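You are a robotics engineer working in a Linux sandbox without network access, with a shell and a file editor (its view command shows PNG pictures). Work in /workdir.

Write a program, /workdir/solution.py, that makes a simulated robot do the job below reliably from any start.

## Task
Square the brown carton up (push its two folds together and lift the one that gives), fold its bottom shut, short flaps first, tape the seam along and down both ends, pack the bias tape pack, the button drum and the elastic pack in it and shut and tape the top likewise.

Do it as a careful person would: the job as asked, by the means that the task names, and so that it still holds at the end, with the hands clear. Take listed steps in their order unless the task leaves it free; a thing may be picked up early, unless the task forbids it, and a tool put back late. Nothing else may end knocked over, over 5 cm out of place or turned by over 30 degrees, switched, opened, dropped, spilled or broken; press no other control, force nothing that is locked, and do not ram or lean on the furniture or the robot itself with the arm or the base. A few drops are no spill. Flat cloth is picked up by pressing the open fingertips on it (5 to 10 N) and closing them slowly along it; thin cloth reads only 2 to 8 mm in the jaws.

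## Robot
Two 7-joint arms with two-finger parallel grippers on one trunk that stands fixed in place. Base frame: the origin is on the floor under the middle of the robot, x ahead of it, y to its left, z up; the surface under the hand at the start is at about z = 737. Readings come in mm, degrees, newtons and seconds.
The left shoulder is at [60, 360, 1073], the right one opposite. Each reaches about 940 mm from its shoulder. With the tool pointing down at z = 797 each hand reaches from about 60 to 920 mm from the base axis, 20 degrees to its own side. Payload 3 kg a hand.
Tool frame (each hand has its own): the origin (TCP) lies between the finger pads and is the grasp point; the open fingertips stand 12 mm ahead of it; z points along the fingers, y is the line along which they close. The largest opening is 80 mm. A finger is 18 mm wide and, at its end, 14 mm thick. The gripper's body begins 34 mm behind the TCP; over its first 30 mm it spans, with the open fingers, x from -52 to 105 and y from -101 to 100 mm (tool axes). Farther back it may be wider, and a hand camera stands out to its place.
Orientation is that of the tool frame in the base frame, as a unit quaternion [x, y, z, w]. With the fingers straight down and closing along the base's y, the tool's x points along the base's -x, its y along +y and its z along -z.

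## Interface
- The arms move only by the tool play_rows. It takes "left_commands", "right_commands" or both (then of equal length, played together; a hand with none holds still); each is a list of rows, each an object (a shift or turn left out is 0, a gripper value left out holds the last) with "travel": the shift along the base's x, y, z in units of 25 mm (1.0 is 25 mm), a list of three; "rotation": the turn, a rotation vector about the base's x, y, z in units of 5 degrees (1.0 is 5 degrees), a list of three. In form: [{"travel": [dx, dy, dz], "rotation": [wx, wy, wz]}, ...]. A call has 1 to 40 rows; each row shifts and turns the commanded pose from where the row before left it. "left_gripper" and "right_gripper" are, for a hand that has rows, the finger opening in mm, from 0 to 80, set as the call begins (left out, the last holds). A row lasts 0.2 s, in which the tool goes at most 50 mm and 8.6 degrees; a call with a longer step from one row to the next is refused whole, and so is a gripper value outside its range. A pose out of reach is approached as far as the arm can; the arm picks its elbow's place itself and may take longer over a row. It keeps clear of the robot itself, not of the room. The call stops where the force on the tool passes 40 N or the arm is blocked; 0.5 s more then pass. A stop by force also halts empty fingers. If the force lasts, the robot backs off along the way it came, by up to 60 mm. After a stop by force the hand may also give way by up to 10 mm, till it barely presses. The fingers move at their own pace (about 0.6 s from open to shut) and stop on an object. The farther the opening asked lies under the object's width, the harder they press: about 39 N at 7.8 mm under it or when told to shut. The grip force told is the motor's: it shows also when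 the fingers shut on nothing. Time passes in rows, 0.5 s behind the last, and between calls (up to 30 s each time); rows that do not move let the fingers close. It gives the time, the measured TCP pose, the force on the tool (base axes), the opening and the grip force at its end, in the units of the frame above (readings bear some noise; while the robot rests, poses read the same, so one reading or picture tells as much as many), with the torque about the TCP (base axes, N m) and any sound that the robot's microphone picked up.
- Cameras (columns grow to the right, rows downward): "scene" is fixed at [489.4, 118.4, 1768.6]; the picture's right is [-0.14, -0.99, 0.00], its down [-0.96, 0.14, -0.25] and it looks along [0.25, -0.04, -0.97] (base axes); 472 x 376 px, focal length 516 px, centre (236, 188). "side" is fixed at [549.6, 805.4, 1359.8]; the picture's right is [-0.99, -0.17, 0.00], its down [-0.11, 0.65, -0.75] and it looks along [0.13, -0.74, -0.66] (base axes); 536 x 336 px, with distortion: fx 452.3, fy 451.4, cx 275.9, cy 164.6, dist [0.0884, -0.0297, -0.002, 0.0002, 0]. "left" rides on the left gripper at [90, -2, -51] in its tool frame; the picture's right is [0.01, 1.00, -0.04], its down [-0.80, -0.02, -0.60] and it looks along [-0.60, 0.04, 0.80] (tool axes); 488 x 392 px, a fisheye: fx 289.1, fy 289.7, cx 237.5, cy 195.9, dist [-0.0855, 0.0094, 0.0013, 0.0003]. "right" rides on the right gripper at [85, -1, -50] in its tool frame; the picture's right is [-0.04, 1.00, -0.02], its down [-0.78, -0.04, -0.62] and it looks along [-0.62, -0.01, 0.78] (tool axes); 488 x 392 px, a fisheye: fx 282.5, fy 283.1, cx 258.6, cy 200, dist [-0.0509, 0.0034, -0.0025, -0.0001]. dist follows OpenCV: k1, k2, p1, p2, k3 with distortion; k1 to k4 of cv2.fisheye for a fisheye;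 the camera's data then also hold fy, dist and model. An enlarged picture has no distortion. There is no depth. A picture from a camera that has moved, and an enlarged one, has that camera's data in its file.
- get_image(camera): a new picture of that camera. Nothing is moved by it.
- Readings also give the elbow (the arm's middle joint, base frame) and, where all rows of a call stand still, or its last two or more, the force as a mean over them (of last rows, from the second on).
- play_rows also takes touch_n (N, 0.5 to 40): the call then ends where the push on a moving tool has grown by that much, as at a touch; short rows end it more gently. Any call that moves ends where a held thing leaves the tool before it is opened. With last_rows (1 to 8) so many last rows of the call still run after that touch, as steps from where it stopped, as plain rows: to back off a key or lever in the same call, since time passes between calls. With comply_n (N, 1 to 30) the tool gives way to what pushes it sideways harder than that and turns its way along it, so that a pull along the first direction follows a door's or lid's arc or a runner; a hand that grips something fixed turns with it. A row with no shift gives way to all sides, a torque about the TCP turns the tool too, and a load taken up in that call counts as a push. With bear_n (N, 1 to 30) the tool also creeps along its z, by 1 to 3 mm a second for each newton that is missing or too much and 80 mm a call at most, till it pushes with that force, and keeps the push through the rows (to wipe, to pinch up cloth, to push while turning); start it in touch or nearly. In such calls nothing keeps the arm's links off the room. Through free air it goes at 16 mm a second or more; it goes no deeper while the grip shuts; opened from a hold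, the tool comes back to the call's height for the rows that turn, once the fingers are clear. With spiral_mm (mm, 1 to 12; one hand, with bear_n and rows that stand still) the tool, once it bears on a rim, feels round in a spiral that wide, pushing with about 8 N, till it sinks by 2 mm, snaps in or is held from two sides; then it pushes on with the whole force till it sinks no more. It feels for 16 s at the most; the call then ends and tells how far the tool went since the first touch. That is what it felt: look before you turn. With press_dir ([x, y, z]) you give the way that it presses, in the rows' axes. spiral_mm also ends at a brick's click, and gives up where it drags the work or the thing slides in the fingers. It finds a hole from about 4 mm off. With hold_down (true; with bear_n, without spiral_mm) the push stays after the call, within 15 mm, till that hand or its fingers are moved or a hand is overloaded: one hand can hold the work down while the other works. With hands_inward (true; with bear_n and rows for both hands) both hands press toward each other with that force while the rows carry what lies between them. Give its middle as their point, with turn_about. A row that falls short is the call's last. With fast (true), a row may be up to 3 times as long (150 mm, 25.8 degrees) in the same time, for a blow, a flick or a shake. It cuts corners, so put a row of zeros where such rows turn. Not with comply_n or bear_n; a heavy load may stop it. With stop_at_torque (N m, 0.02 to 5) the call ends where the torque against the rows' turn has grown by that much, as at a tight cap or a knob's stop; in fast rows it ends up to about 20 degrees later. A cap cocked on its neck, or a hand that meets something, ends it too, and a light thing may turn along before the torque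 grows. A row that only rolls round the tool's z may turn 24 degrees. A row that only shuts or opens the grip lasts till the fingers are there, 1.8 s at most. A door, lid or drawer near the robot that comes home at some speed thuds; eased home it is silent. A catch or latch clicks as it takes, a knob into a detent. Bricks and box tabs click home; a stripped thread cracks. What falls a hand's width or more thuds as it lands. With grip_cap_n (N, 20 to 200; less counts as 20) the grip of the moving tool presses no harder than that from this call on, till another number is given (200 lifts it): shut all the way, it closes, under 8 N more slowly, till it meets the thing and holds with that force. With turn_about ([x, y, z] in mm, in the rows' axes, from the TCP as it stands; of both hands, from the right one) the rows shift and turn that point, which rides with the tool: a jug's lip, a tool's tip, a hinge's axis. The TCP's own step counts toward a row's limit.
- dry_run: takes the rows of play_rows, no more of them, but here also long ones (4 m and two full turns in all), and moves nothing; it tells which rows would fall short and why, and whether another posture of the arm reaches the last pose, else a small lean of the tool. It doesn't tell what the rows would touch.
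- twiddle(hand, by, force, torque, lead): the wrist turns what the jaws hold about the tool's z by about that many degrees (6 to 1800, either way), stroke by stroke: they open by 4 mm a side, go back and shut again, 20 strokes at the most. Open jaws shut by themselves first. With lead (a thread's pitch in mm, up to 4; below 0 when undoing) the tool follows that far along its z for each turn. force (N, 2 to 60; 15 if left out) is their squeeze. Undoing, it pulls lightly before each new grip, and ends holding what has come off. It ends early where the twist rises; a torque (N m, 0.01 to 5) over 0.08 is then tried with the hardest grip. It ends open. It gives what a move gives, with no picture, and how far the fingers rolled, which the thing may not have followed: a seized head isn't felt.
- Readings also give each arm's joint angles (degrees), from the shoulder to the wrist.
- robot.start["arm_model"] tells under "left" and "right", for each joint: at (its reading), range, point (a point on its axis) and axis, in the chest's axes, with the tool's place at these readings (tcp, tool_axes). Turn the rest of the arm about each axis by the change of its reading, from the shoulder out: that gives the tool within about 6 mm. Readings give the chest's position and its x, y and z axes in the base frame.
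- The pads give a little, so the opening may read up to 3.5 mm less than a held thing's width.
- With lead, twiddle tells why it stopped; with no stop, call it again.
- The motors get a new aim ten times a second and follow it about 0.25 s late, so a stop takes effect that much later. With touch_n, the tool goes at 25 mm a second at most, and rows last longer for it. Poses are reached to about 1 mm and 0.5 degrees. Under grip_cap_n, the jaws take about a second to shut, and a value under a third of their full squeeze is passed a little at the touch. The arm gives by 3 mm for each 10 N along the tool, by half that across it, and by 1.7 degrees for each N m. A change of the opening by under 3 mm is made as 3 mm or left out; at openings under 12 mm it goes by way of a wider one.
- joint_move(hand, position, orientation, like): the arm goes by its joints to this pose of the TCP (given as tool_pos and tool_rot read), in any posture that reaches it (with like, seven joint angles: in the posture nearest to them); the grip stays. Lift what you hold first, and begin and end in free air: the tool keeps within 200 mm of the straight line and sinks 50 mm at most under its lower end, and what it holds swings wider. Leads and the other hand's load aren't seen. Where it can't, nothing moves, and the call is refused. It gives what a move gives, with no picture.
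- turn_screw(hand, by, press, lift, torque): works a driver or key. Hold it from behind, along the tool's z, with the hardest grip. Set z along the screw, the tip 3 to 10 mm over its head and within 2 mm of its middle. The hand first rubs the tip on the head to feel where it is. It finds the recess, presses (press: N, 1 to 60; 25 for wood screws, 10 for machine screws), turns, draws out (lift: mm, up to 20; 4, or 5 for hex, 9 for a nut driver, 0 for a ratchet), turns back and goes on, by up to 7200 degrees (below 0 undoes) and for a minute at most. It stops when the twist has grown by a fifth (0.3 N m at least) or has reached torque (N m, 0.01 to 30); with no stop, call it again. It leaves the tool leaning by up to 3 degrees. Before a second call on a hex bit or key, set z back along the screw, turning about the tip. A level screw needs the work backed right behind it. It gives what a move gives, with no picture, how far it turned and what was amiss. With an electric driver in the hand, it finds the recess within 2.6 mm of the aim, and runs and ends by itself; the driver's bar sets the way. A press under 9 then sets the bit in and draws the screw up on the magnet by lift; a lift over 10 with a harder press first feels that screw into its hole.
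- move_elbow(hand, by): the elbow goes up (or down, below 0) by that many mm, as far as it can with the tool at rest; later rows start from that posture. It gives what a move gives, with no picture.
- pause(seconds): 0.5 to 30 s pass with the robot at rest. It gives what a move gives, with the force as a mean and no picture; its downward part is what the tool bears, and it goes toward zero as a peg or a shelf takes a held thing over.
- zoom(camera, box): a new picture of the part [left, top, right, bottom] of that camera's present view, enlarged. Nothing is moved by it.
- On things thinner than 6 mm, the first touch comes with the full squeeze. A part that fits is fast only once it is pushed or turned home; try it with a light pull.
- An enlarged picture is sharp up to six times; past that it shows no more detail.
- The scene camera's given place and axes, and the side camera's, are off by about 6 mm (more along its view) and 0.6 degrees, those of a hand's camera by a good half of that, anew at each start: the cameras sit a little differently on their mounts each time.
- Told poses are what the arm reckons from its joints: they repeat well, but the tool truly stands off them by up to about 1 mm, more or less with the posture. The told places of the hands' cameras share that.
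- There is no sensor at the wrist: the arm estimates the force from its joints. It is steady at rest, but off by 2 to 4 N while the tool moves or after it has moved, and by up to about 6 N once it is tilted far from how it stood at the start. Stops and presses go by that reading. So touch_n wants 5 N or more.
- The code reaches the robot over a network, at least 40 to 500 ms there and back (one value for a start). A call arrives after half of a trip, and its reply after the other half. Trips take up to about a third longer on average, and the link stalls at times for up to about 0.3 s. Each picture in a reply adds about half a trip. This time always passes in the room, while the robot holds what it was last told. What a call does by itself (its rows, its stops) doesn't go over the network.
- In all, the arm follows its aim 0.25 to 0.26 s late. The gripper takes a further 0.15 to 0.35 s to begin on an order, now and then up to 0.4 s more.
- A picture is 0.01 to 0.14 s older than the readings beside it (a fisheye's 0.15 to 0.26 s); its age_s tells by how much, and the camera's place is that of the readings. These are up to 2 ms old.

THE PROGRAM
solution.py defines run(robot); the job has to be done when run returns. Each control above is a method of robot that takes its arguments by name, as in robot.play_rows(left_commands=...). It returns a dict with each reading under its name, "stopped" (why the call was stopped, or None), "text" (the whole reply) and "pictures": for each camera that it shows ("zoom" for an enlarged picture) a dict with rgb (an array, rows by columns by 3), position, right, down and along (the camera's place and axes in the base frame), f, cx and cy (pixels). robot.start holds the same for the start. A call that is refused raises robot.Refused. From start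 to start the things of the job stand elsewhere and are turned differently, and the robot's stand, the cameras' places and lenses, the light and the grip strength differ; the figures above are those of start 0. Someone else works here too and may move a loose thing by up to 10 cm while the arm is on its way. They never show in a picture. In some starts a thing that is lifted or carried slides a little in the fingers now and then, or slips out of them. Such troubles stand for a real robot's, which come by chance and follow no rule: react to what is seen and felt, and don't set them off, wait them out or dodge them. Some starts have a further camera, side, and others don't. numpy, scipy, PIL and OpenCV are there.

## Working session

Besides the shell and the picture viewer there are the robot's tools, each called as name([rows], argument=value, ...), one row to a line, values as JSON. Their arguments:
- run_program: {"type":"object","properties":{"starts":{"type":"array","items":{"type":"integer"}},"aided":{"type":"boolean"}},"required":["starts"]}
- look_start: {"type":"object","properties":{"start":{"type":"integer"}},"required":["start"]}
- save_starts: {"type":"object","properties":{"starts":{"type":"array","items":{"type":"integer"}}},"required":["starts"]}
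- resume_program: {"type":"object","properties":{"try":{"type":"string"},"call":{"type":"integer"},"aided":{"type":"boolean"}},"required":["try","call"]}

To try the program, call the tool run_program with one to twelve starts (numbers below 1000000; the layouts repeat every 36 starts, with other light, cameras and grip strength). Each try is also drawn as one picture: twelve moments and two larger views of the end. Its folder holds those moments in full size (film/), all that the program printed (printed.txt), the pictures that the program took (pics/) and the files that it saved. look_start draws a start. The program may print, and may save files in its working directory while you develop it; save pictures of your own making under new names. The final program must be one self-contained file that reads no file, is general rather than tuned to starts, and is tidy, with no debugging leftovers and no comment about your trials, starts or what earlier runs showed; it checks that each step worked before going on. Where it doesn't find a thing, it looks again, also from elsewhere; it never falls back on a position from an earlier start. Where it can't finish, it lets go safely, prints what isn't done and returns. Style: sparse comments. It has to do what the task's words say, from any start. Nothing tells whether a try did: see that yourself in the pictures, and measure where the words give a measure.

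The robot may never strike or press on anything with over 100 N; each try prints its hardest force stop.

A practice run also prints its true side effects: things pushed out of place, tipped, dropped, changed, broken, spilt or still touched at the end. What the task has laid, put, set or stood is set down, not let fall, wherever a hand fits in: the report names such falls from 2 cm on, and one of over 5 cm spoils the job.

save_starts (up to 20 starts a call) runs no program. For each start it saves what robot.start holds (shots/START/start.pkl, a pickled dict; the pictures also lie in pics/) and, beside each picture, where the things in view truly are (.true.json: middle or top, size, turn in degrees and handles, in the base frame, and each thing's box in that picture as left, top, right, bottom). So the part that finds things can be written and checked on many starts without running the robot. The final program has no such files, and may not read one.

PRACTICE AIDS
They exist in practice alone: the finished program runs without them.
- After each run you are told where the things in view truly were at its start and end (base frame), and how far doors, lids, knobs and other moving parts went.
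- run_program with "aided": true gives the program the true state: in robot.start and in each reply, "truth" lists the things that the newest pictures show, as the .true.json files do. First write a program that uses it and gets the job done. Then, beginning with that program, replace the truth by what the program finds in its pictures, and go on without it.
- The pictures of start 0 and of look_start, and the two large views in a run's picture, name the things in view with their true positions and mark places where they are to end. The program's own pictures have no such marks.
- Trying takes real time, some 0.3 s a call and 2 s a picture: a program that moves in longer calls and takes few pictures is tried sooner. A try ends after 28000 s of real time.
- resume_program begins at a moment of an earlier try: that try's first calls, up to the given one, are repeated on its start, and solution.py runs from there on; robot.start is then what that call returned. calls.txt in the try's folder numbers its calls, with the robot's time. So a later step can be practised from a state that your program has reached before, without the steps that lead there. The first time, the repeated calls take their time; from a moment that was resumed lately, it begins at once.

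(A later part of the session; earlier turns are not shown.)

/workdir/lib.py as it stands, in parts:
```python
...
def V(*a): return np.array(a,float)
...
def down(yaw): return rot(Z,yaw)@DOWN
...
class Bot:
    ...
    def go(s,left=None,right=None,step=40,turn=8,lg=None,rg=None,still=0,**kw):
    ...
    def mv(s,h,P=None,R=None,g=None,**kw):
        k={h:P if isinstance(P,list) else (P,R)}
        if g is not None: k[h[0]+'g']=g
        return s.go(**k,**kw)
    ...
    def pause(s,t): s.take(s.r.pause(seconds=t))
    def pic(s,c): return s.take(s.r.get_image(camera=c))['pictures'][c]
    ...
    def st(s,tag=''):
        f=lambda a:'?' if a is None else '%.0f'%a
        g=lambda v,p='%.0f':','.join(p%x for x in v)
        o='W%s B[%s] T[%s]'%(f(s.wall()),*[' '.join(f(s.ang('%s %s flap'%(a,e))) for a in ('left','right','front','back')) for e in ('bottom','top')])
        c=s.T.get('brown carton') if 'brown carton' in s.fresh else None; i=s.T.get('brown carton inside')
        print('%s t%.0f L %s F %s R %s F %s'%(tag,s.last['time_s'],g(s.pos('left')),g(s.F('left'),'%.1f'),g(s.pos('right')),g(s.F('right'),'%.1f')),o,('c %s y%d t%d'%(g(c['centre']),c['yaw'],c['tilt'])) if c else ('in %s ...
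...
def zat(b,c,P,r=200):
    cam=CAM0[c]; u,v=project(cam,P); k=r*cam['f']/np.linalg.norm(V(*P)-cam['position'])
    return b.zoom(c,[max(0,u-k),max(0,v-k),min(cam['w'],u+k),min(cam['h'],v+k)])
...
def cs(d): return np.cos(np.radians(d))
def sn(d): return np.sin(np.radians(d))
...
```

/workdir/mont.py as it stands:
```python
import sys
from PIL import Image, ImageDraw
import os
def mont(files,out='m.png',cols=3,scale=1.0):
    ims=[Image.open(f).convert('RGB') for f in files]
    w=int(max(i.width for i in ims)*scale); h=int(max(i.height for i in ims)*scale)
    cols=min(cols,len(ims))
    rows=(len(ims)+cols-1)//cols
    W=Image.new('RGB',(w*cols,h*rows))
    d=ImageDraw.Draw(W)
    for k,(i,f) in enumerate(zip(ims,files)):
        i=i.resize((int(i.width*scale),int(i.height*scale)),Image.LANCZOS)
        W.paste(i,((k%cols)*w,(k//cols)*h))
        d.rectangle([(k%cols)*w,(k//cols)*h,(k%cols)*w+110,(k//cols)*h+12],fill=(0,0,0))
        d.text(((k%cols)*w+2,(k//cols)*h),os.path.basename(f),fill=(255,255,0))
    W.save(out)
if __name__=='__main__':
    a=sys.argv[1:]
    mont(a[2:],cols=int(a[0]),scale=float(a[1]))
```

View /workdir/m.png

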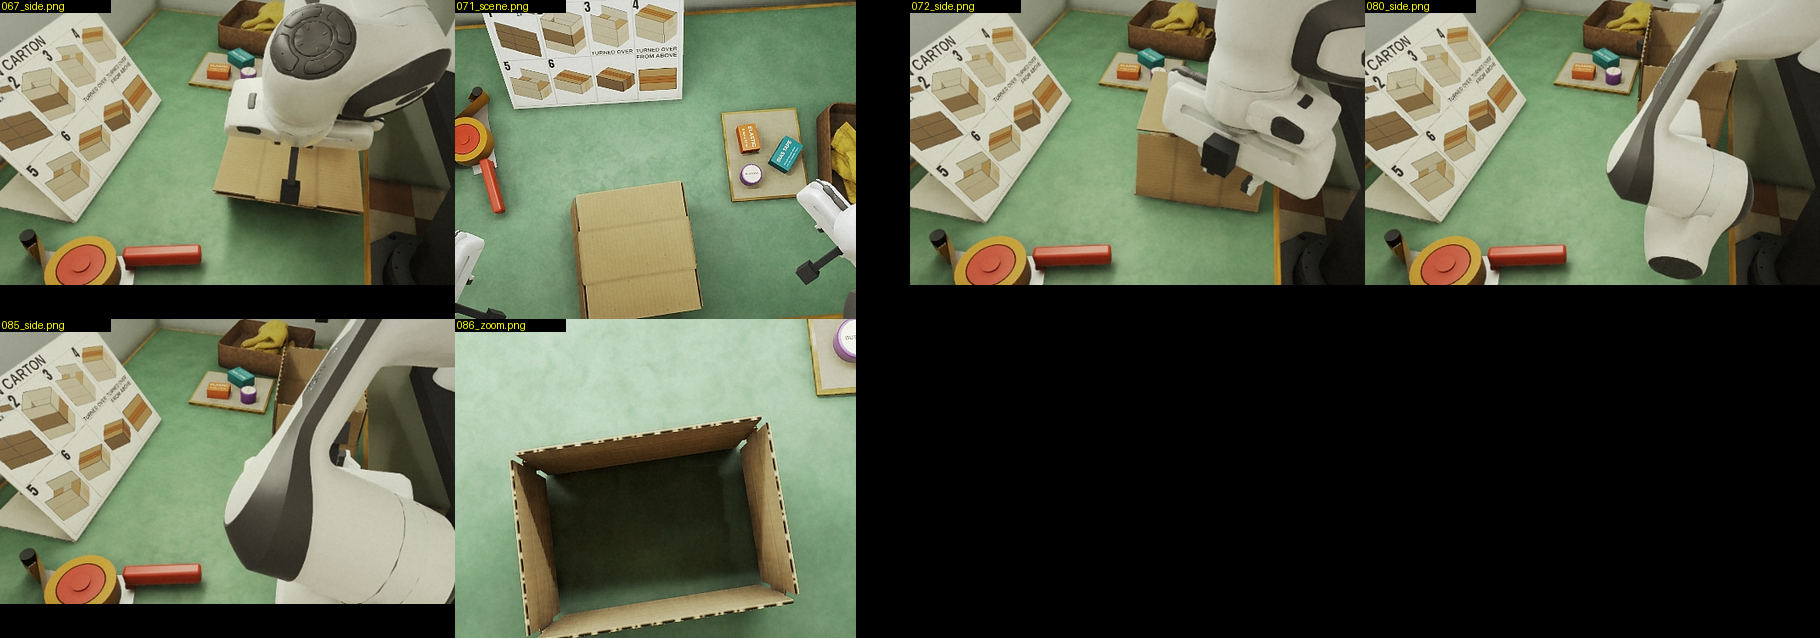

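```bash
cd /workdir && ls && cat lib.py && cat mk.sh last.sh && ls exp && ls -d runs/* 2>/dev/null | tail -5
```

```text
__pycache__
exp
kin.py
last.sh
lib.py
m.png
mk.sh
mont.py
pics
rect.py
runs
shots
solution.py
start0
t1.py
import numpy as np, cv2, json
from scipy.spatial.transform import Rotation as Rot
np.set_printoptions(precision=1,suppress=True,linewidth=200)
HANDS=('left','right')
X,Y,Z=np.eye(3)
def V(*a): return np.array(a,float)
def unit(v): v=np.asarray(v,float); return v/np.linalg.norm(v)
def rot(axis,deg): return Rot.from_rotvec(unit(axis)*np.radians(deg)).as_matrix()
DOWN=np.diag([-1.,1,-1])
def down(yaw): return rot(Z,yaw)@DOWN
def rv(R): return np.degrees(Rot.from_matrix(R).as_rotvec())
def frame(z,y):
    z=unit(z); y=unit(np.asarray(y,float)-z*np.dot(y,z)); return np.column_stack([np.cross(y,z),y,z])
class Bot:
    def __init__(s,robot):
        s.r=robot; s.last=robot.start; s.T={}; s.cmd={}
        if 'left_tool_pos' not in s.last: s.last=robot.pause(seconds=0.5)
        s.take(s.last); s.sync()
    def take(s,r):
        if 'left_tool_pos' in r: s.last=r
        s.fresh=set()
        for t in r.get('truth') or []: s.T[t['name']]=t; s.fresh.add(t['name'])
        return r
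    def sync(s,hands=HANDS):
        for h in hands: s.cmd[h]=(s.pos(h),s.R(h))
    def pos(s,h): return np.array(s.last[h+'_tool_pos'],float)
    def R(s,h): return Rot.from_quat(s.last[h+'_tool_rot']).as_matrix()
    def F(s,h): return np.array(s.last[h+'_wrist_force'],float)
    def M(s,h): return np.array(s.last[h+'_ft_torque'],float)
    def q(s,h): return np.array(s.last[h+'_joint angles'],float)
    def w(s,h): return s.last[h+'_grip_width']
    def go(s,left=None,right=None,step=40,turn=8,lg=None,rg=None,still=0,**kw):
        paths={}
        for h,p in (('left',left),('right',right)):
            if p is None:
                if (lg if h=='left' else rg) is not None: p=[s.cmd[h]]
                else: continue
            if isinstance(p,tuple): p=[p]
            paths[h]=list(p)
        n=max(len(p) for p in paths.values())
        rows={h:[] for h in paths}; cur={h:s.cmd[h] for h in paths}
        for i in range(n):
            d={}
            for h,p in paths.items():
                P,R=p[min(i,len(p)-1)]
                P=cur[h][0] if P is None else np.asarray(P,float); R=cur[h][1] if R is None else R
                d[h]=(P-cur[h][0],rv(R@cur[h][1].T)); cur[h]=(P,R)
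            k=max(1,int(np.ceil(max(max(np.linalg.norm(a)/step,np.linalg.norm(b)/turn) for a,b in d.values())-1e-6)))
            for h,(a,b) in d.items():
                rows[h]+=[{'travel':(a/k/25).tolist(),'rotation':(b/k/5).tolist()}]*k
        for h in rows: rows[h]+=[{'travel':[0,0,0]}]*still
        N=len(next(iter(rows.values())))
        for i in range(0,N,40):
            a={h+'_commands':rows[h][i:i+40] for h in rows}
            if i==0:
                if lg is not None: a['left_gripper']=lg
                if rg is not None: a['right_gripper']=rg
            r=s.take(s.r.play_rows(**a,**kw))
            extra=[l for l in r['text'].split('\n') if not l.startswith(('left_','right_','time_s','chest','left joints','right joints','stops so far'))]
            if extra: print('   >>',' | '.join(extra))
            if 'out of reach' in r['text'] and not r['stopped']:
                s.sync(paths); print('q',s.q('left'),s.q('right')); raise RuntimeError('reach')
            if r['stopped']:
                s.sync(paths); return r['stopped']
        s.cmd.update(cur)
        return None
    def mv(s,h,P=None,R=None,g=None,**kw):
        k={h:P if isinstance(P,list) else (P,R)}
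        if g is not None: k[h[0]+'g']=g
        return s.go(**k,**kw)
    def by(s,h,d,**kw): return s.mv(h,s.cmd[h][0]+np.asarray(d,float),**kw)
    def jm(s,h,P,R,like=None):
        k={} if like is None else {'like':[float(x) for x in like]}
        r=s.take(s.r.joint_move(hand=h,position=[float(x) for x in P],orientation=Rot.from_matrix(R).as_quat().tolist(),**k)); s.sync([h]); return r['stopped']
    def pause(s,t): s.take(s.r.pause(seconds=t))
    def pic(s,c): return s.take(s.r.get_image(camera=c))['pictures'][c]
    def zoom(s,c,box): return s.take(s.r.zoom(camera=c,box=[int(x) for x in box]))['pictures']['zoom']
    def ang(s,n):
        n='brown carton '+n
        return s.T[n]['now'] if n in s.fresh else None
    def wall(s):
        for n in ('left wall','right wall'):
            if s.ang(n) is not None: return s.ang(n)
        if s.ang('back wall') is not None: return 180-s.ang('back wall')
    def st(s,tag=''):
        f=lambda a:'?' if a is None else '%.0f'%a
        g=lambda v,p='%.0f':','.join(p%x for x in v)
        o='W%s B[%s] T[%s]'%(f(s.wall()),*[' '.join(f(s.ang('%s %s flap'%(a,e))) for a in ('left','right','front','back')) for e in ('bottom','top')])
        c=s.T.get('brown carton') if 'brown carton' in s.fresh else None; i=s.T.get('brown carton inside')
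        print('%s t%.0f L %s F %s R %s F %s'%(tag,s.last['time_s'],g(s.pos('left')),g(s.F('left'),'%.1f'),g(s.pos('right')),g(s.F('right'),'%.1f')),o,('c %s y%d t%d'%(g(c['centre']),c['yaw'],c['tilt'])) if c else ('in %s y%d'%(g(i['top']),i['yaw']) if i else ''))
def project(cam,P):
    d=np.asarray(P,float)-cam['position']; x,y,z=d@V(*cam['right']),d@V(*cam['down']),d@V(*cam['along'])
    return np.stack([cam['cx']+cam['f']*x/z,cam['cy']+cam['f']*y/z],-1)
CAM0={'scene':{"position": [489.4, 118.4, 1768.6], "right": [-0.141, -0.99, 0.0], "down": [-0.958, 0.1365, -0.2522], "along": [0.2496, -0.0356, -0.9677], "f": 516.5, "cx": 236.0, "cy": 188.0,'w':472,'h':376},
'side':{"position": [549.6, 805.4, 1359.8], "right": [-0.9851, -0.172, 0.0], "down": [-0.1132, 0.6484, -0.7529], "along": [0.1295, -0.7416, -0.6582], "f": 452.3, "cx": 275.9, "cy": 164.6,'w':536,'h':336}}
def zat(b,c,P,r=200):
    cam=CAM0[c]; u,v=project(cam,P); k=r*cam['f']/np.linalg.norm(V(*P)-cam['position'])
    return b.zoom(c,[max(0,u-k),max(0,v-k),min(cam['w'],u+k),min(cam['h'],v+k)])
import builtins, time
_log=open('log.txt','w')
def print(*a):
    builtins.print(*a,file=_log,flush=True)
HC={'left':(V(90,-2,-51),unit([0.01,1,-0.04]),unit([-0.8,-0.02,-0.6]),unit([-0.6,0.04,0.8]),289.1,237.5,195.9),'right':(V(85,-1,-50),unit([-0.04,1,-0.02]),unit([-0.78,-0.04,-0.62]),unit([-0.62,-0.01,0.78]),282.5,258.6,200)}
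def hzoom(b,h,P,r):
    p,ri,do,al,f,cx,cy=HC[h]; d=b.R(h).T@(np.asarray(P,float)-b.pos(h))-p
    x,y,z=d@ri,d@do,d@al; th=np.arctan2(np.hypot(x,y),z); k=f*th*(1-.07*th*th)/max(np.hypot(x,y),1e-6)
    u,v=cx+k*x,cy+k*y; k=f*np.arctan(r/np.linalg.norm(d))
    try: return b.zoom(h,[max(0,u-k),max(0,v-k),min(488,u+k),min(392,v+k)])
    except Exception as e: print('zoom fail',e)
def campose(h,eye,target,up):
    p,ri,do,al=HC[h][:4]
    A=frame(al,do); B=frame(np.asarray(target,float)-eye,up); R=B@A.T
    return np.asarray(eye,float)-R@p,R
def blind(b):
    pass
def gunR(phi,gz=Y):
    gz=unit(gz); f=np.cross(Z,gz); p=np.radians(phi)
    gx=f*np.cos(p)-Z*np.sin(p); gy=np.cross(gz,gx)
    return np.column_stack([-gx,gy,-gz])
ROLLER=V(-183,-32.5,4)
def gunpose(P,phi,gz=Y):
    R=gunR(phi,gz); return (np.asarray(P,float)-R@ROLLER,R)
def zx(z,x):
    z=unit(z); x=unit(np.asarray(x,float)-z*np.dot(x,z)); return np.column_stack([x,np.cross(z,x),z])
def cs(d): return np.cos(np.radians(d))
def sn(d): return np.sin(np.radians(d))
def boxc(b):
    l,r=(V(*b.T['brown carton %s wall'%n]['centre']) for n in ('left','right'))
    return (l+r)/2,unit(r-l)
#!/bin/bash
cat lib.py "$@" > solution.py; python3 -m py_compile solution.py; date
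#!/bin/bash
d=${D:-$(ls -d runs/* | tail -1)}; echo $d; date
cat $d/log.txt $d/printed.txt 2>/dev/null | sed 's/; the commanded pose now lies.*//; s/the force on the tool changed by as much as was asked/touch/' | cut -c1-${W:-230} | tail -${N:-80}
f=$(ls $d/pics/*.png 2>/dev/null | grep -v /000_)
[ -n "$f" ] && python3 mont.py ${1:-4} ${2:-0.9} $f
e1.py
e2.py
e3.py
e4.py
e5.py
e6.py
e7.py
e8.py
e9.py
runs/008_start0
runs/009_start0
runs/010_start0
runs/011_start0
runs/012_start0
```

```bash
cd /workdir && for f in exp/e7.py exp/e8.py exp/e9.py; do echo "=== $f"; cat $f; done; cat kin.py
```

```text
=== exp/e7.py
def run(robot):
    b=Bot(robot); t0=time.time()
    def st(t):
        print(t,'roller',b.pos('left')+b.R('left')@ROLLER,'F',b.F('left'),'M',b.M('left')*10)
    b.mv('right',V(670,130,790),down(90),g=0); b.mv('right',V(670,130,757),step=8)
    y=304
    b.mv('left',*gunpose(V(690,y,850),40),step=25,turn=6,still=2); st('a')
    b.mv('left',*gunpose(V(690,y,758),40),step=10,still=2); st('b')
    for x in (710,740,770):
        b.mv('left',*gunpose(V(x,y,756),40),step=8,still=2); st(x)
    zat(b,'scene',V(700,y,750),120)
    b.mv('left',*gunpose(V(780,y,790),40),step=8,still=2); st('up')
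    zat(b,'scene',V(700,y,750),120)
    b.mv('left',*gunpose(V(700,450,900),60),step=20,still=2); st('away')
    zat(b,'scene',V(700,y,750),160); print(list(b.T))
=== exp/e8.py
def zx(z,x):
    z=unit(z); x=unit(np.asarray(x,float)-z*np.dot(x,z)); return np.column_stack([x,np.cross(z,x),z])
def run(robot):
    b=Bot(robot); b.pic('side')
    ux=-Y; uy=X; c=V(536,172,737); RL=down(-90); RR=down(90)
    b.st('0')
    piv=c+ux*110+Z*2
    def rad(th): return ux*np.cos(np.radians(th))+Z*np.sin(np.radians(th))
    def vee(th,d,g=None):
        g=np.interp(th,[20,90,140],[20,55,80]); 
        return (piv+rad(th)*(152+d)+rad(g)*6,zx(-rad(g),-X))
    b.mv('left',c-ux*124+Z*16,rot(X,-32)@RL)
    b.mv('right',V(536,-140,900),g=12)
    b.mv('right',vee(25,50)[0]+Z*80,vee(60,0)[1])
    b.mv('right',vee(25,25)[0],vee(60,0)[1]); b.st('near')
    b.mv('right',vee(27,-5)[0]+Z*2,vee(60,0)[1],step=6); b.st('on')
    for th,d in ((40,-6),(55,-6),(70,-7),(82,-9)):
        b.mv('right',vee(th,d)[0],vee(max(th,60),0)[1],step=10); b.st('th%d'%th)
    b.pic('right')
    b.mv('left',c-ux*150+Z*30,step=20); b.st('left out')
    b.mv('left',c-ux*180+Z*230,step=40); b.pic('side')
    for th in (90,100,110,120,130,140,130,120,110,100,90,80):
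        b.mv('right',*vee(th,np.interp(th,[90,115,140],[-9,-3,-2]) if b.wall()<th else 0),step=10); b.st('th%d'%th)
    b.by('right',Z*40+ux*20); b.st('rel'); b.pause(10); b.st('10s'); b.pic('side')
=== exp/e9.py
def run(robot):
    b=Bot(robot); b.pic('side'); b.st('0')
    b.mv('right',[(V(536,140,890),None),(V(536,100,925),None),(V(536,40,940),None)],step=15) and b.mv('right',V(536,40,960),step=15); b.st('off')
    b.go(left=(V(500,450,1000),down(60)),right=(V(500,-200,1000),down(-60)),lg=40,rg=40); b.pic('scene'); b.st('away')
    b.pic('side'); b.st('away')
    c,ux=boxc(b); print(c,ux)
    def two(c,gap,roll,ux=ux):
        x=rot(-ux,roll)@Z
        return (c-ux*(124+gap),zx(ux,x)),(c+ux*(124+gap),zx(-ux,x))
    def go2(*ps,**k): return b.go(left=[p[0] for p in ps],right=[p[1] for p in ps],**k)
    go2(two(c+Z*100,50,0)); go2(two(c,15,0),step=20); b.st('near')
    go2(two(c,2,0),step=5); b.st('2')
    go2(two(c,-3,0),step=3); b.st('-3')
    c2=V(500,120,737+127)
    go2(two(c+Z*80,-3,0),two(c2+Z*40,-3,90,-Y),step=15); b.st('up'); b.pic('side')
    go2(two(c2,-3,90,-Y),step=8); b.st('down')
    go2(two(c2,30,90,-Y),step=8) and go2(two(c2,30,90,-Y),step=8); b.st('rel')
    go2(two(c2+Z*150,150,0,-Y)); b.pic('side'); b.st('away'); zat(b,'scene',c2,200); b.st('away')
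    for t in b.T.values():
        if 'brown' in t['name']: print({k:v for k,v in t.items() if k in('name','centre','axis','pivot','now')})
import numpy as np,pickle
from scipy.spatial.transform import Rotation as Rot
np.set_printoptions(precision=1,suppress=True,linewidth=200)
X,Y,Z=np.eye(3)
def V(*a): return np.array(a,float)
def unit(v): v=np.asarray(v,float); return v/np.linalg.norm(v)
def rot(axis,deg): return Rot.from_rotvec(unit(axis)*np.radians(deg)).as_matrix()
DOWN=np.diag([-1.,1,-1])
def down(yaw): return rot(Z,yaw)@DOWN
def rv(R): return np.degrees(Rot.from_matrix(R).as_rotvec())
def frame(z,y):
    z=unit(z); y=unit(np.asarray(y,float)-z*np.dot(y,z)); return np.column_stack([np.cross(y,z),y,z])
def zx(z,x):
    z=unit(z); x=unit(np.asarray(x,float)-z*np.dot(x,z)); return np.column_stack([x,np.cross(z,x),z])
AM=pickle.load(open('/workdir/shots/0/start.pkl','rb'))['arm_model']
C=V(0,0,1073)
def fk(h,q):
    m=AM[h]; R=np.eye(3); t=C.copy(); ax=[];pt=[]
    for i in range(7):
        a=unit(m['axis'][i]); p=V(*m['point'][i]); ax.append(R@a); pt.append(R@p+t)
        Q=rot(a,q[i]-m['at'][i]); t=t+R@(p-Q@p); R=R@Q
    return R@V(*m['tcp'])+t,R@np.array(m['tool_axes']).T,np.array(ax),np.array(pt)
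def ik(h,P,R,q,it=30):
    q=np.array(q,float); lo,hi=np.array(AM[h]['range']).T
    for _ in range(it):
        p,r,ax,pt=fk(h,q); e=np.r_[(P-p)/300,np.radians(rv(R@r.T))]
        J=np.vstack([np.cross(ax,p-pt).T/300,ax.T]); Ji=J.T@np.linalg.inv(J@J.T+1e-4*np.eye(6))
        g=np.radians(np.maximum(0,lo+20-q)-np.maximum(0,q-hi+20))*.2
        d=np.degrees(Ji@e+(np.eye(7)-Ji@J)@g); d*=min(1,15/max(abs(d).max(),1e-9)); q=np.clip(q+d,lo,hi)
        if np.linalg.norm(e)<1e-3 and abs(d).max()<.2: break
    p,r,_,_=fk(h,q)
    return q,np.linalg.norm(P-p)+5*np.linalg.norm(rv(R@r.T))
def track(h,poses,q=None,show=True):
    q=np.array(AM[h]['at']) if q is None else q; lo,hi=np.array(AM[h]['range']).T; out=[]
    for P,R in poses:
        p,r,_,_=fk(h,q); w=rv(R@r.T); n=int(max(np.linalg.norm(P-p)/40,np.linalg.norm(w)/10))+1; worst=0
        for k in range(1,n+1):
            q,e=ik(h,p+(P-p)*k/n,Rot.from_rotvec(np.radians(w)*k/n).as_matrix()@r,q,8); worst=max(worst,e)
        m=np.minimum(q-lo,hi-q); out.append((worst,m.min()))
        if show: print(h,P,'q',q.round(),'err %.0f margin %.0f j%d'%(worst,m.min(),m.argmin()+1),'wrist',fk(h,q)[3][4].round(),'elb',fk(h,q)[3][3].round())
    return q,out
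```

```bash
cd /workdir && D=runs/012_start0 ./last.sh 4 0.7 | tail -32; cat t1.py; ls runs/012_start0
```

```text
runs/012_start0
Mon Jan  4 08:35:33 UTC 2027
0 t64 L 536,351,967 F 1.5,0.1,2.4 R 536,156,860 F 2.5,-3.1,3.3 W135 B[0 -0 0 0] T[0 0 0 0] c 535,162,739 y-91 t0
off t67 L 536,351,967 F 1.2,-0.8,2.1 R 536,40,938 F 1.9,1.0,-1.8 W77 B[0 -0 0 0] T[0 0 0 0] c 535,180,739 y-90 t0
away t71 L 500,450,999 F 0.3,-0.2,0.4 R 500,-199,1000 F 1.0,0.6,-0.3 W77 B[0 -0 ? 0] T[0 0 ? 0] c 535,180,739 y-90 t0
away t71 L 500,450,999 F 0.3,-0.2,0.4 R 500,-199,1000 F 1.0,0.6,-0.3 W77 B[0 -0 ? 0] T[0 0 ? 0] c 535,180,739 y-90 t0
[535.  163.  813.5] [ 0. -1. -0.]
near t78 L 535,303,814 F 3.7,0.0,2.8 R 534,26,813 F 4.5,-0.3,-2.8 W77 B[0 -0 0 0] T[0 0 0 0] c 535,180,739 y-90 t0
2 t79 L 535,292,813 F 4.5,4.5,1.9 R 535,36,812 F 4.6,-4.3,-2.6 W77 B[0 -0 0 0] T[0 0 0 0] c 535,180,739 y-90 t0
-3 t80 L 535,292,814 F 3.6,14.4,3.0 R 536,37,812 F 2.6,-12.0,0.1 W78 B[0 -0 0 0] T[0 0 0 0] c 536,180,739 y-90 t0
up t84 L 500,246,902 F 4.3,11.7,-0.4 R 502,-5,902 F 6.0,-10.1,-3.7 W90 B[0 -0 0 0] T[0 0 0 0] c 425,121,902 y-90 t90
down t86 L 500,247,864 F 4.8,8.5,8.6 R 501,-5,863 F 1.6,-11.3,1.9 W90 B[0 -0 0 0] T[0 0 -0 0] c 425,121,864 y-90 t90
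rel t87 L 500,275,863 F 4.6,-2.0,1.5 R 500,-33,864 F 4.1,2.2,-3.9 W90 B[0 -0 0 0] T[0 0 0 0] c 424,121,864 y-90 t90
away t90 L 500,394,1014 F 5.0,-2.0,1.1 R 500,-152,1013 F 3.9,2.4,-3.3 W90 B[0 -0 0 0] T[0 0 0 ?] c 424,121,864 y-90 t90
away t90 L 500,394,1014 F 5.0,-2.0,1.1 R 500,-152,1013 F 3.9,2.4,-3.3 W90 B[0 -0 0 0] T[0 0 0 ?] c 424,121,864 y-90 t90
{'name': 'brown carton', 'centre': [424.0, 121.0, 864.0]}
{'name': 'brown carton inside'}
{'name': 'brown carton right wall', 'centre': [502.0, 9.0, 864.0], 'axis': [0.0, 0.0, 1.0], 'pivot': [426.0, 11.0, 864.0], 'now': 89.7}
{'name': 'brown carton back wall', 'centre': [578.0, 121.0, 864.0], 'axis': [0.0, 0.0, 1.0], 'pivot': [576.0, 11.0, 864.0], 'now': 90.3}
{'name': 'brown carton right top flap', 'centre': [501.0, 9.0, 779.0], 'axis': [1.0, 0.0, 0.0], 'pivot': [501.0, 9.0, 817.0], 'now': 0.0}
{'name': 'brown carton right bottom flap', 'centre': [501.0, 9.0, 949.0], 'axis': [-1.0, 0.0, 0.0], 'pivot': [501.0, 9.0, 910.0], 'now': -0.0}
{'name': 'brown carton back top flap', 'centre': [578.0, 121.0, 775.0], 'axis': [0.0, 1.0, 0.0], 'pivot': [578.0, 121.0, 813.0], 'now': 0.1}
{'name': 'brown carton back bottom flap', 'centre': [578.0, 121.0, 952.0], 'axis': [0.0, -1.0, 0.0], 'pivot': [578.0, 121.0, 914.0], 'now': 0.0}
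{'name': 'brown carton front top flap', 'centre': [424.0, 121.0, 775.0], 'axis': [0.0, -1.0, 0.0], 'pivot': [424.0, 121.0, 813.0], 'now': 0.0}
{'name': 'brown carton front bottom flap', 'centre': [424.0, 121.0, 952.0], 'axis': [0.0, 1.0, 0.0], 'pivot': [424.0, 121.0, 914.0], 'now': 0.0}
{'name': 'brown carton left wall', 'centre': [501.0, 233.0, 864.0], 'axis': [0.0, 0.0, 1.0], 'pivot': [576.0, 231.0, 864.0], 'now': 89.7}
{'name': 'brown carton left bottom flap', 'centre': [501.0, 233.0, 949.0], 'axis': [1.0, 0.0, 0.0], 'pivot': [501.0, 233.0, 910.0], 'now': 0.0}
{'name': 'brown carton left top flap', 'centre': [501.0, 233.0, 779.0], 'axis': [-1.0, 0.0, 0.0], 'pivot': [501.0, 233.0, 817.0], 'now': 0.0}
import json,glob,pickle,numpy as np
def truth(s):
    T={}
    for f in glob.glob(f'shots/{s}/pics/*.true.json'):
        for t in json.load(open(f))['things']: T[t['name']]=t
    return T
if __name__=='__main__':
  names=set()
  for s in range(36):
    T=truth(s); names|=set(T)
    d=pickle.load(open(f'shots/{s}/start.pkl','rb'))
    i=T['brown carton inside']
    g=lambda n:(tuple(int(x) for x in T[n]['centre'][:2])+(int(T[n]['yaw']),)) if n in T else None
    a=np.radians(i['yaw']); ux=np.array([np.cos(a),np.sin(a)]); uy=np.array([-ux[1],ux[0]])
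    c=np.array(i['top'][:2])+44.5*uy+75*ux
    print(s,'flatc',c.round(),i['yaw'],'z',i['top'][2]-79,'gun',g('red tape gun'),'board',g('order board'),'leaf',g('carton leaflet'),'wb',g('wicker basket'),'db',g('dark willow basket'),list(d['pictures'])[3:],d['chest position'])
  print(names)
calls.txt
film
film.png
log.txt
pics
printed.txt
solution.py
```

View /workdir/m.png

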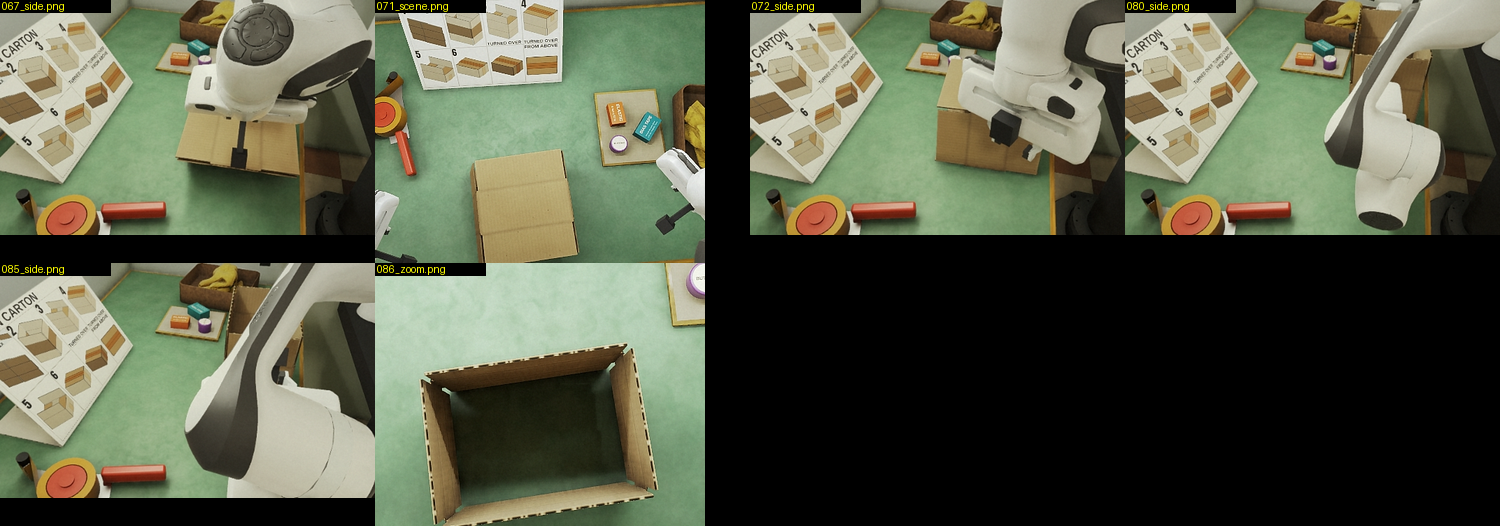

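View /workdir/start0/pics/000_side.png

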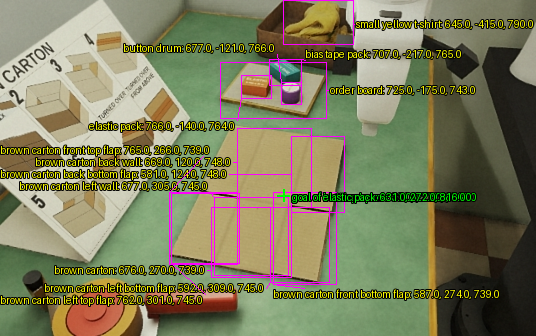

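```bash
cd /workdir && cat > exp/e10.py <<'EOF'
def run(robot):
    b=Bot(robot); c=V(501,121,910)
    b.go(left=(V(500,450,1080),down(0)),right=(V(474,-100,1080),down(0)),lg=0,rg=0)
    zat(b,'scene',c,200); b.pic('side'); b.st('0')
    H=V(474,9,910)
    def at(a,r=55,off=0):
        d=Z*cs(a)+Y*sn(a); n=-Y*cs(a)+Z*sn(a)
        return H+d*r+n*(2+off)+Z*12-Y*13.5*np.sign(cs(a))*(abs(cs(a))>.01)
    b.mv('right',at(0,55,15)); b.st('near')
    for a in (0,15,30,45,60,75,90):
        b.mv('right',at(a),step=8); b.st(a)
    b.pic('side')
    b.mv('right',[(at(60,55,5),None),(at(0,55,10),None)],step=15); b.st('rel'); b.pause(5); b.st('5s')
    for a in (60,90,105,120,135):
        b.mv('right',at(a,45),step=8); b.st(a)
    b.pic('side'); b.pic('right')
    b.mv('right',[(at(90,45,5),None),(at(60,55,5),None),(at(0,55,10),None)],step=15); b.st('rel'); b.pause(5); b.st('5s'); b.pic('side')
EOF
./mk.sh exp/e10.py
```

```text
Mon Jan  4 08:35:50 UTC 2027
```

resume_program(try="012_start0", call=67, aided=true)

```text
start 0: the program ran to its end; ended at 127 s after 24 calls; force stops 2, the hardest at 47 N; side effects: none; picture: runs/013_start0/film.png
truly, at the start (base frame, mm): brown carton middle [676.0, 270.0, 739.0], turned -92.0 degrees; bias tape pack middle [707.0, -217.0, 765.0], turned -46.0 degrees; brown carton inside top [631.0, 272.0, 816.0], turned -92.0 degrees; button drum middle [677.0, -121.0, 766.0], turned -99.0 degrees; elastic pack middle [766.0, -140.0, 764.0], turned 176.0 degrees; brown carton left bottom flap middle [592.0, 309.0, 745.0], turned to 0.0 degrees (shut 90.0, open 0.0); brown carton front bottom flap middle [587.0, 274.0, 739.0], turned to 0.0 degrees (shut 90.0, open 0.0); brown carton left wall middle [677.0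, 305.0, 745.0], turned to 2.0 degrees (shut 90.0, open 0.0); brown carton back bottom flap middle [581.0, 124.0, 748.0], turned to 0.0 degrees (shut 90.0, open 0.0); brown carton right bottom flap middle [583.0, 89.0, 741.0], turned to -0.0 degrees (shut 90.0, open 0.0); brown carton back wall middle [669.0, 120.0, 748.0], turned to 178.0 degrees (shut 90.0, open 0.0); brown carton left top flap middle [762.0, 301.0, 745.0], turned to 0.0 degrees (shut 90.0, open 0.0); brown carton front top flap middle [765.0, 266.0, 739.0], turned to 0.0 degrees (shut 90.0, open 0.0); order board middle [725.0, -175.0, 743.0], turned -99.0 degrees; brown carton right wall middle [668.0, 85.0, 741.0], turned to 2.0 degrees (shut 90.0, open 0.0); small yellow t-shirt middle [645.0, -415.0, 790.0], its own corners (two of the hem, then the upper outer ends) [[634.0, -493.0, 760.0], [640.0, -421.0, 760.0], [752.0, -387.0, 760.0], [559.0, -453.0, 760.0]], the middle of its top edge [685.0, -337.0, 764.0], 20% lying open
truly, at the end (base frame, mm): brown carton middle [455.0, 205.0, 864.0], turned -103.0 degrees; bias tape pack middle [712.0, -230.0, 765.0], turned -41.0 degrees; brown carton inside top [529.0, 187.0, 908.0], turned -103.0 degrees; button drum middle [674.0, -138.0, 766.0], turned -94.0 degrees; elastic pack middle [764.0, -150.0, 764.0], turned -179.0 degrees; brown carton right bottom flap middle [506.0, 85.0, 945.0], turned to 23.3 degrees (shut 90.0, open 0.0); brown carton right wall middle [502.0, 71.0, 864.0], turned to 83.9 degrees (shut 90.0, open 0.0); brown carton left bottom flap middle [553.0, 289.0, 949.0], turned to -0.0 degrees (shut 90.0, open 0.0); brown carton right top flap middle [501.0, 71.0, 779.0], turned to 0.1 degrees (shut 90.0, open 0.0);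 brown carton back bottom flap middle [601.0, 154.0, 952.0], turned to -1.4 degrees (shut 90.0, open 0.0); brown carton front bottom flap middle [455.0, 205.0, 952.0], turned to 0.0 degrees (shut 90.0, open 0.0); brown carton back wall middle [600.0, 155.0, 864.0], turned to 96.1 degrees (shut 90.0, open 0.0); brown carton left wall middle [553.0, 289.0, 864.0], turned to 83.9 degrees (shut 90.0, open 0.0); brown carton back top flap middle [600.0, 155.0, 775.0], turned to 0.3 degrees (shut 90.0, open 0.0); brown carton front top flap middle [455.0, 205.0, 775.0], turned to 1.4 degrees (shut 90.0, open 0.0); brown carton left top flap middle [553.0, 289.0, 779.0], turned to 0.0 degrees (shut 90.0, open 0.0)
truly, parts that move: brown carton left bottom flap turns from 90 (shut) to 0 (open) degrees: 0 at the start, 0 to 0 on the way, -0 at the end; brown carton front bottom flap turns from 90 (shut) to 0 (open) degrees: 0 at the start, 0 to 0 on the way, 0 at the end; brown carton left wall turns from 90 (shut) to 0 (open) degrees: 2 at the start, 2 to 135 on the way, 83.9 at the end; brown carton back bottom flap turns from 90 (shut) to 0 (open) degrees: 0 at the start, -6.6 to 0 on the way, -1.4 at the end; brown carton right bottom flap turns from 90 (shut) to 0 (open) degrees: -0 at the start, -0 to 48.2 on the way, 23.3 at the end; brown carton back wall turns from 90 (shut) to 0 (open) degrees: 178 at the start, 45 to 178 on the way, 96.1 at the end; brown carton left top flap turns from 90 (shut) to 0 (open) degrees: 0 at the start, 0 to 0 on the way, 0 at the end; brown carton front top flap turns from 90 (shut) to 0 (open) degrees: 0 at the start, 0 to 5.9 on the way, 1.4 at the end
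```

```bash
cd /workdir && ./last.sh 3 0.8
```

```text
runs/013_start0
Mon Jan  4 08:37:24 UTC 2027
0 t94 L 500,450,1079 F 0.8,0.3,1.3 R 474,-100,1081 F 2.0,-1.1,-0.5 W90 B[0 -0 0 0] T[0 0 0 0] c 424,121,864 y-90 t90
near t96 L 500,450,1079 F 0.0,0.7,0.8 R 474,-21,978 F 0.4,-1.5,-0.9 W90 B[0 -0 0 0] T[0 0 0 0] c 424,121,864 y-90 t90
0 t97 L 500,450,1079 F 0.7,0.8,0.4 R 474,-7,978 F 2.0,-0.9,0.1 W89 B[0 1 0 0] T[0 0 0 0] c 424,122,864 y-90 t90
15 t98 L 500,450,1079 F 0.8,0.7,0.4 R 474,8,976 F 0.9,-1.6,0.0 W80 B[0 1 0 0] T[0 0 0 0] c 426,146,864 y-90 t90
30 t99 L 500,450,1079 F 0.7,0.7,0.4 R 474,21,972 F 1.9,-1.8,0.4 W74 B[0 2 0 0] T[0 0 0 0] c 430,168,864 y-91 t90
45 t100 L 500,450,1079 F 0.5,1.2,1.2 R 474,33,962 F 1.0,-1.4,0.1 W70 B[0 3 0 0] T[0 0 0 0] c 435,187,864 y-92 t90
60 t101 L 500,450,1079 F 0.4,1.0,1.3 R 474,42,952 F 1.5,-0.7,0.5 W69 B[0 2 0 0] T[0 0 0 0] c 437,198,864 y-92 t90
75 t102 L 500,450,1079 F 1.5,0.0,2.3 R 477,49,950 F 2.5,-2.9,19.6 W69 B[0 8 0 -1] T[0 0 0 0] c 437,198,864 y-92 t90
90 t103 L 499,450,1079 F 1.1,-0.4,2.1 R 478,68,943 F 3.0,0.2,31.8 W72 B[0 27 0 -7] T[0 0 3 -2] c 434,202,864 y-92 t90
rel t105 L 500,450,1079 F 0.3,0.5,2.4 R 474,-16,978 F 1.1,0.4,-0.9 W75 B[-0 10 0 -1] T[0 0 0 1] c 443,201,864 y-95 t90
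5s t111 L 500,450,1079 F 0.5,0.3,2.1 R 474,-16,977 F 1.3,0.2,-1.1 W75 B[-0 10 0 -1] T[0 0 0 1] c 443,201,864 y-95 t90
60 t113 L 500,450,1079 F -0.2,0.7,1.1 R 475,34,950 F 3.7,-2.3,1.9 W75 B[-0 15 0 -1] T[0 0 2 1] c 442,201,864 y-95 t90
90 t114 L 500,450,1079 F 0.7,0.7,1.4 R 476,55,932 F 2.6,0.4,14.0 W82 B[-0 44 0 -5] T[0 0 5 -2] c 447,193,869 y-102 t89
105 t116 L 499,450,1079 F 0.3,1.3,1.0 R 477,67,927 F 0.4,-8.0,24.9 W84 B[-0 48 0 -4] T[0 0 6 -2] c 451,200,863 y-104 t90
   >> stopped in row 2 (right hand): the force on the tool passed its limit at 41 N (the readings are from after the stop); the commanded pose is now the measured one
120 t117 L 500,450,1079 F 0.3,1.5,1.5 R 480,69,930 F 2.7,-0.7,7.5 W84 B[-0 43 0 -2] T[0 0 2 -1] c 455,205,864 y-104 t90
   >> stopped in row 5 (right hand): the force on the tool passed its limit at 47 N (the readings are from after the stop); the commanded pose is now the measured one
135 t118 L 500,450,1079 F 1.4,0.1,0.8 R 481,66,929 F 4.5,0.8,8.5 W84 B[-0 42 0 -2] T[0 0 1 0] c 456,205,864 y-104 t90
rel t121 L 500,450,1079 F 1.0,0.7,1.6 R 472,-18,972 F 1.1,0.8,-1.6 W84 B[-0 23 0 -1] T[0 0 1 0] c 455,205,864 y-103 t90
5s t126 L 500,450,1079 F 1.0,0.6,1.8 R 472,-18,972 F 1.0,0.7,-1.7 W84 B[-0 23 0 -1] T[0 0 1 0] c 455,205,864 y-103 t90
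```

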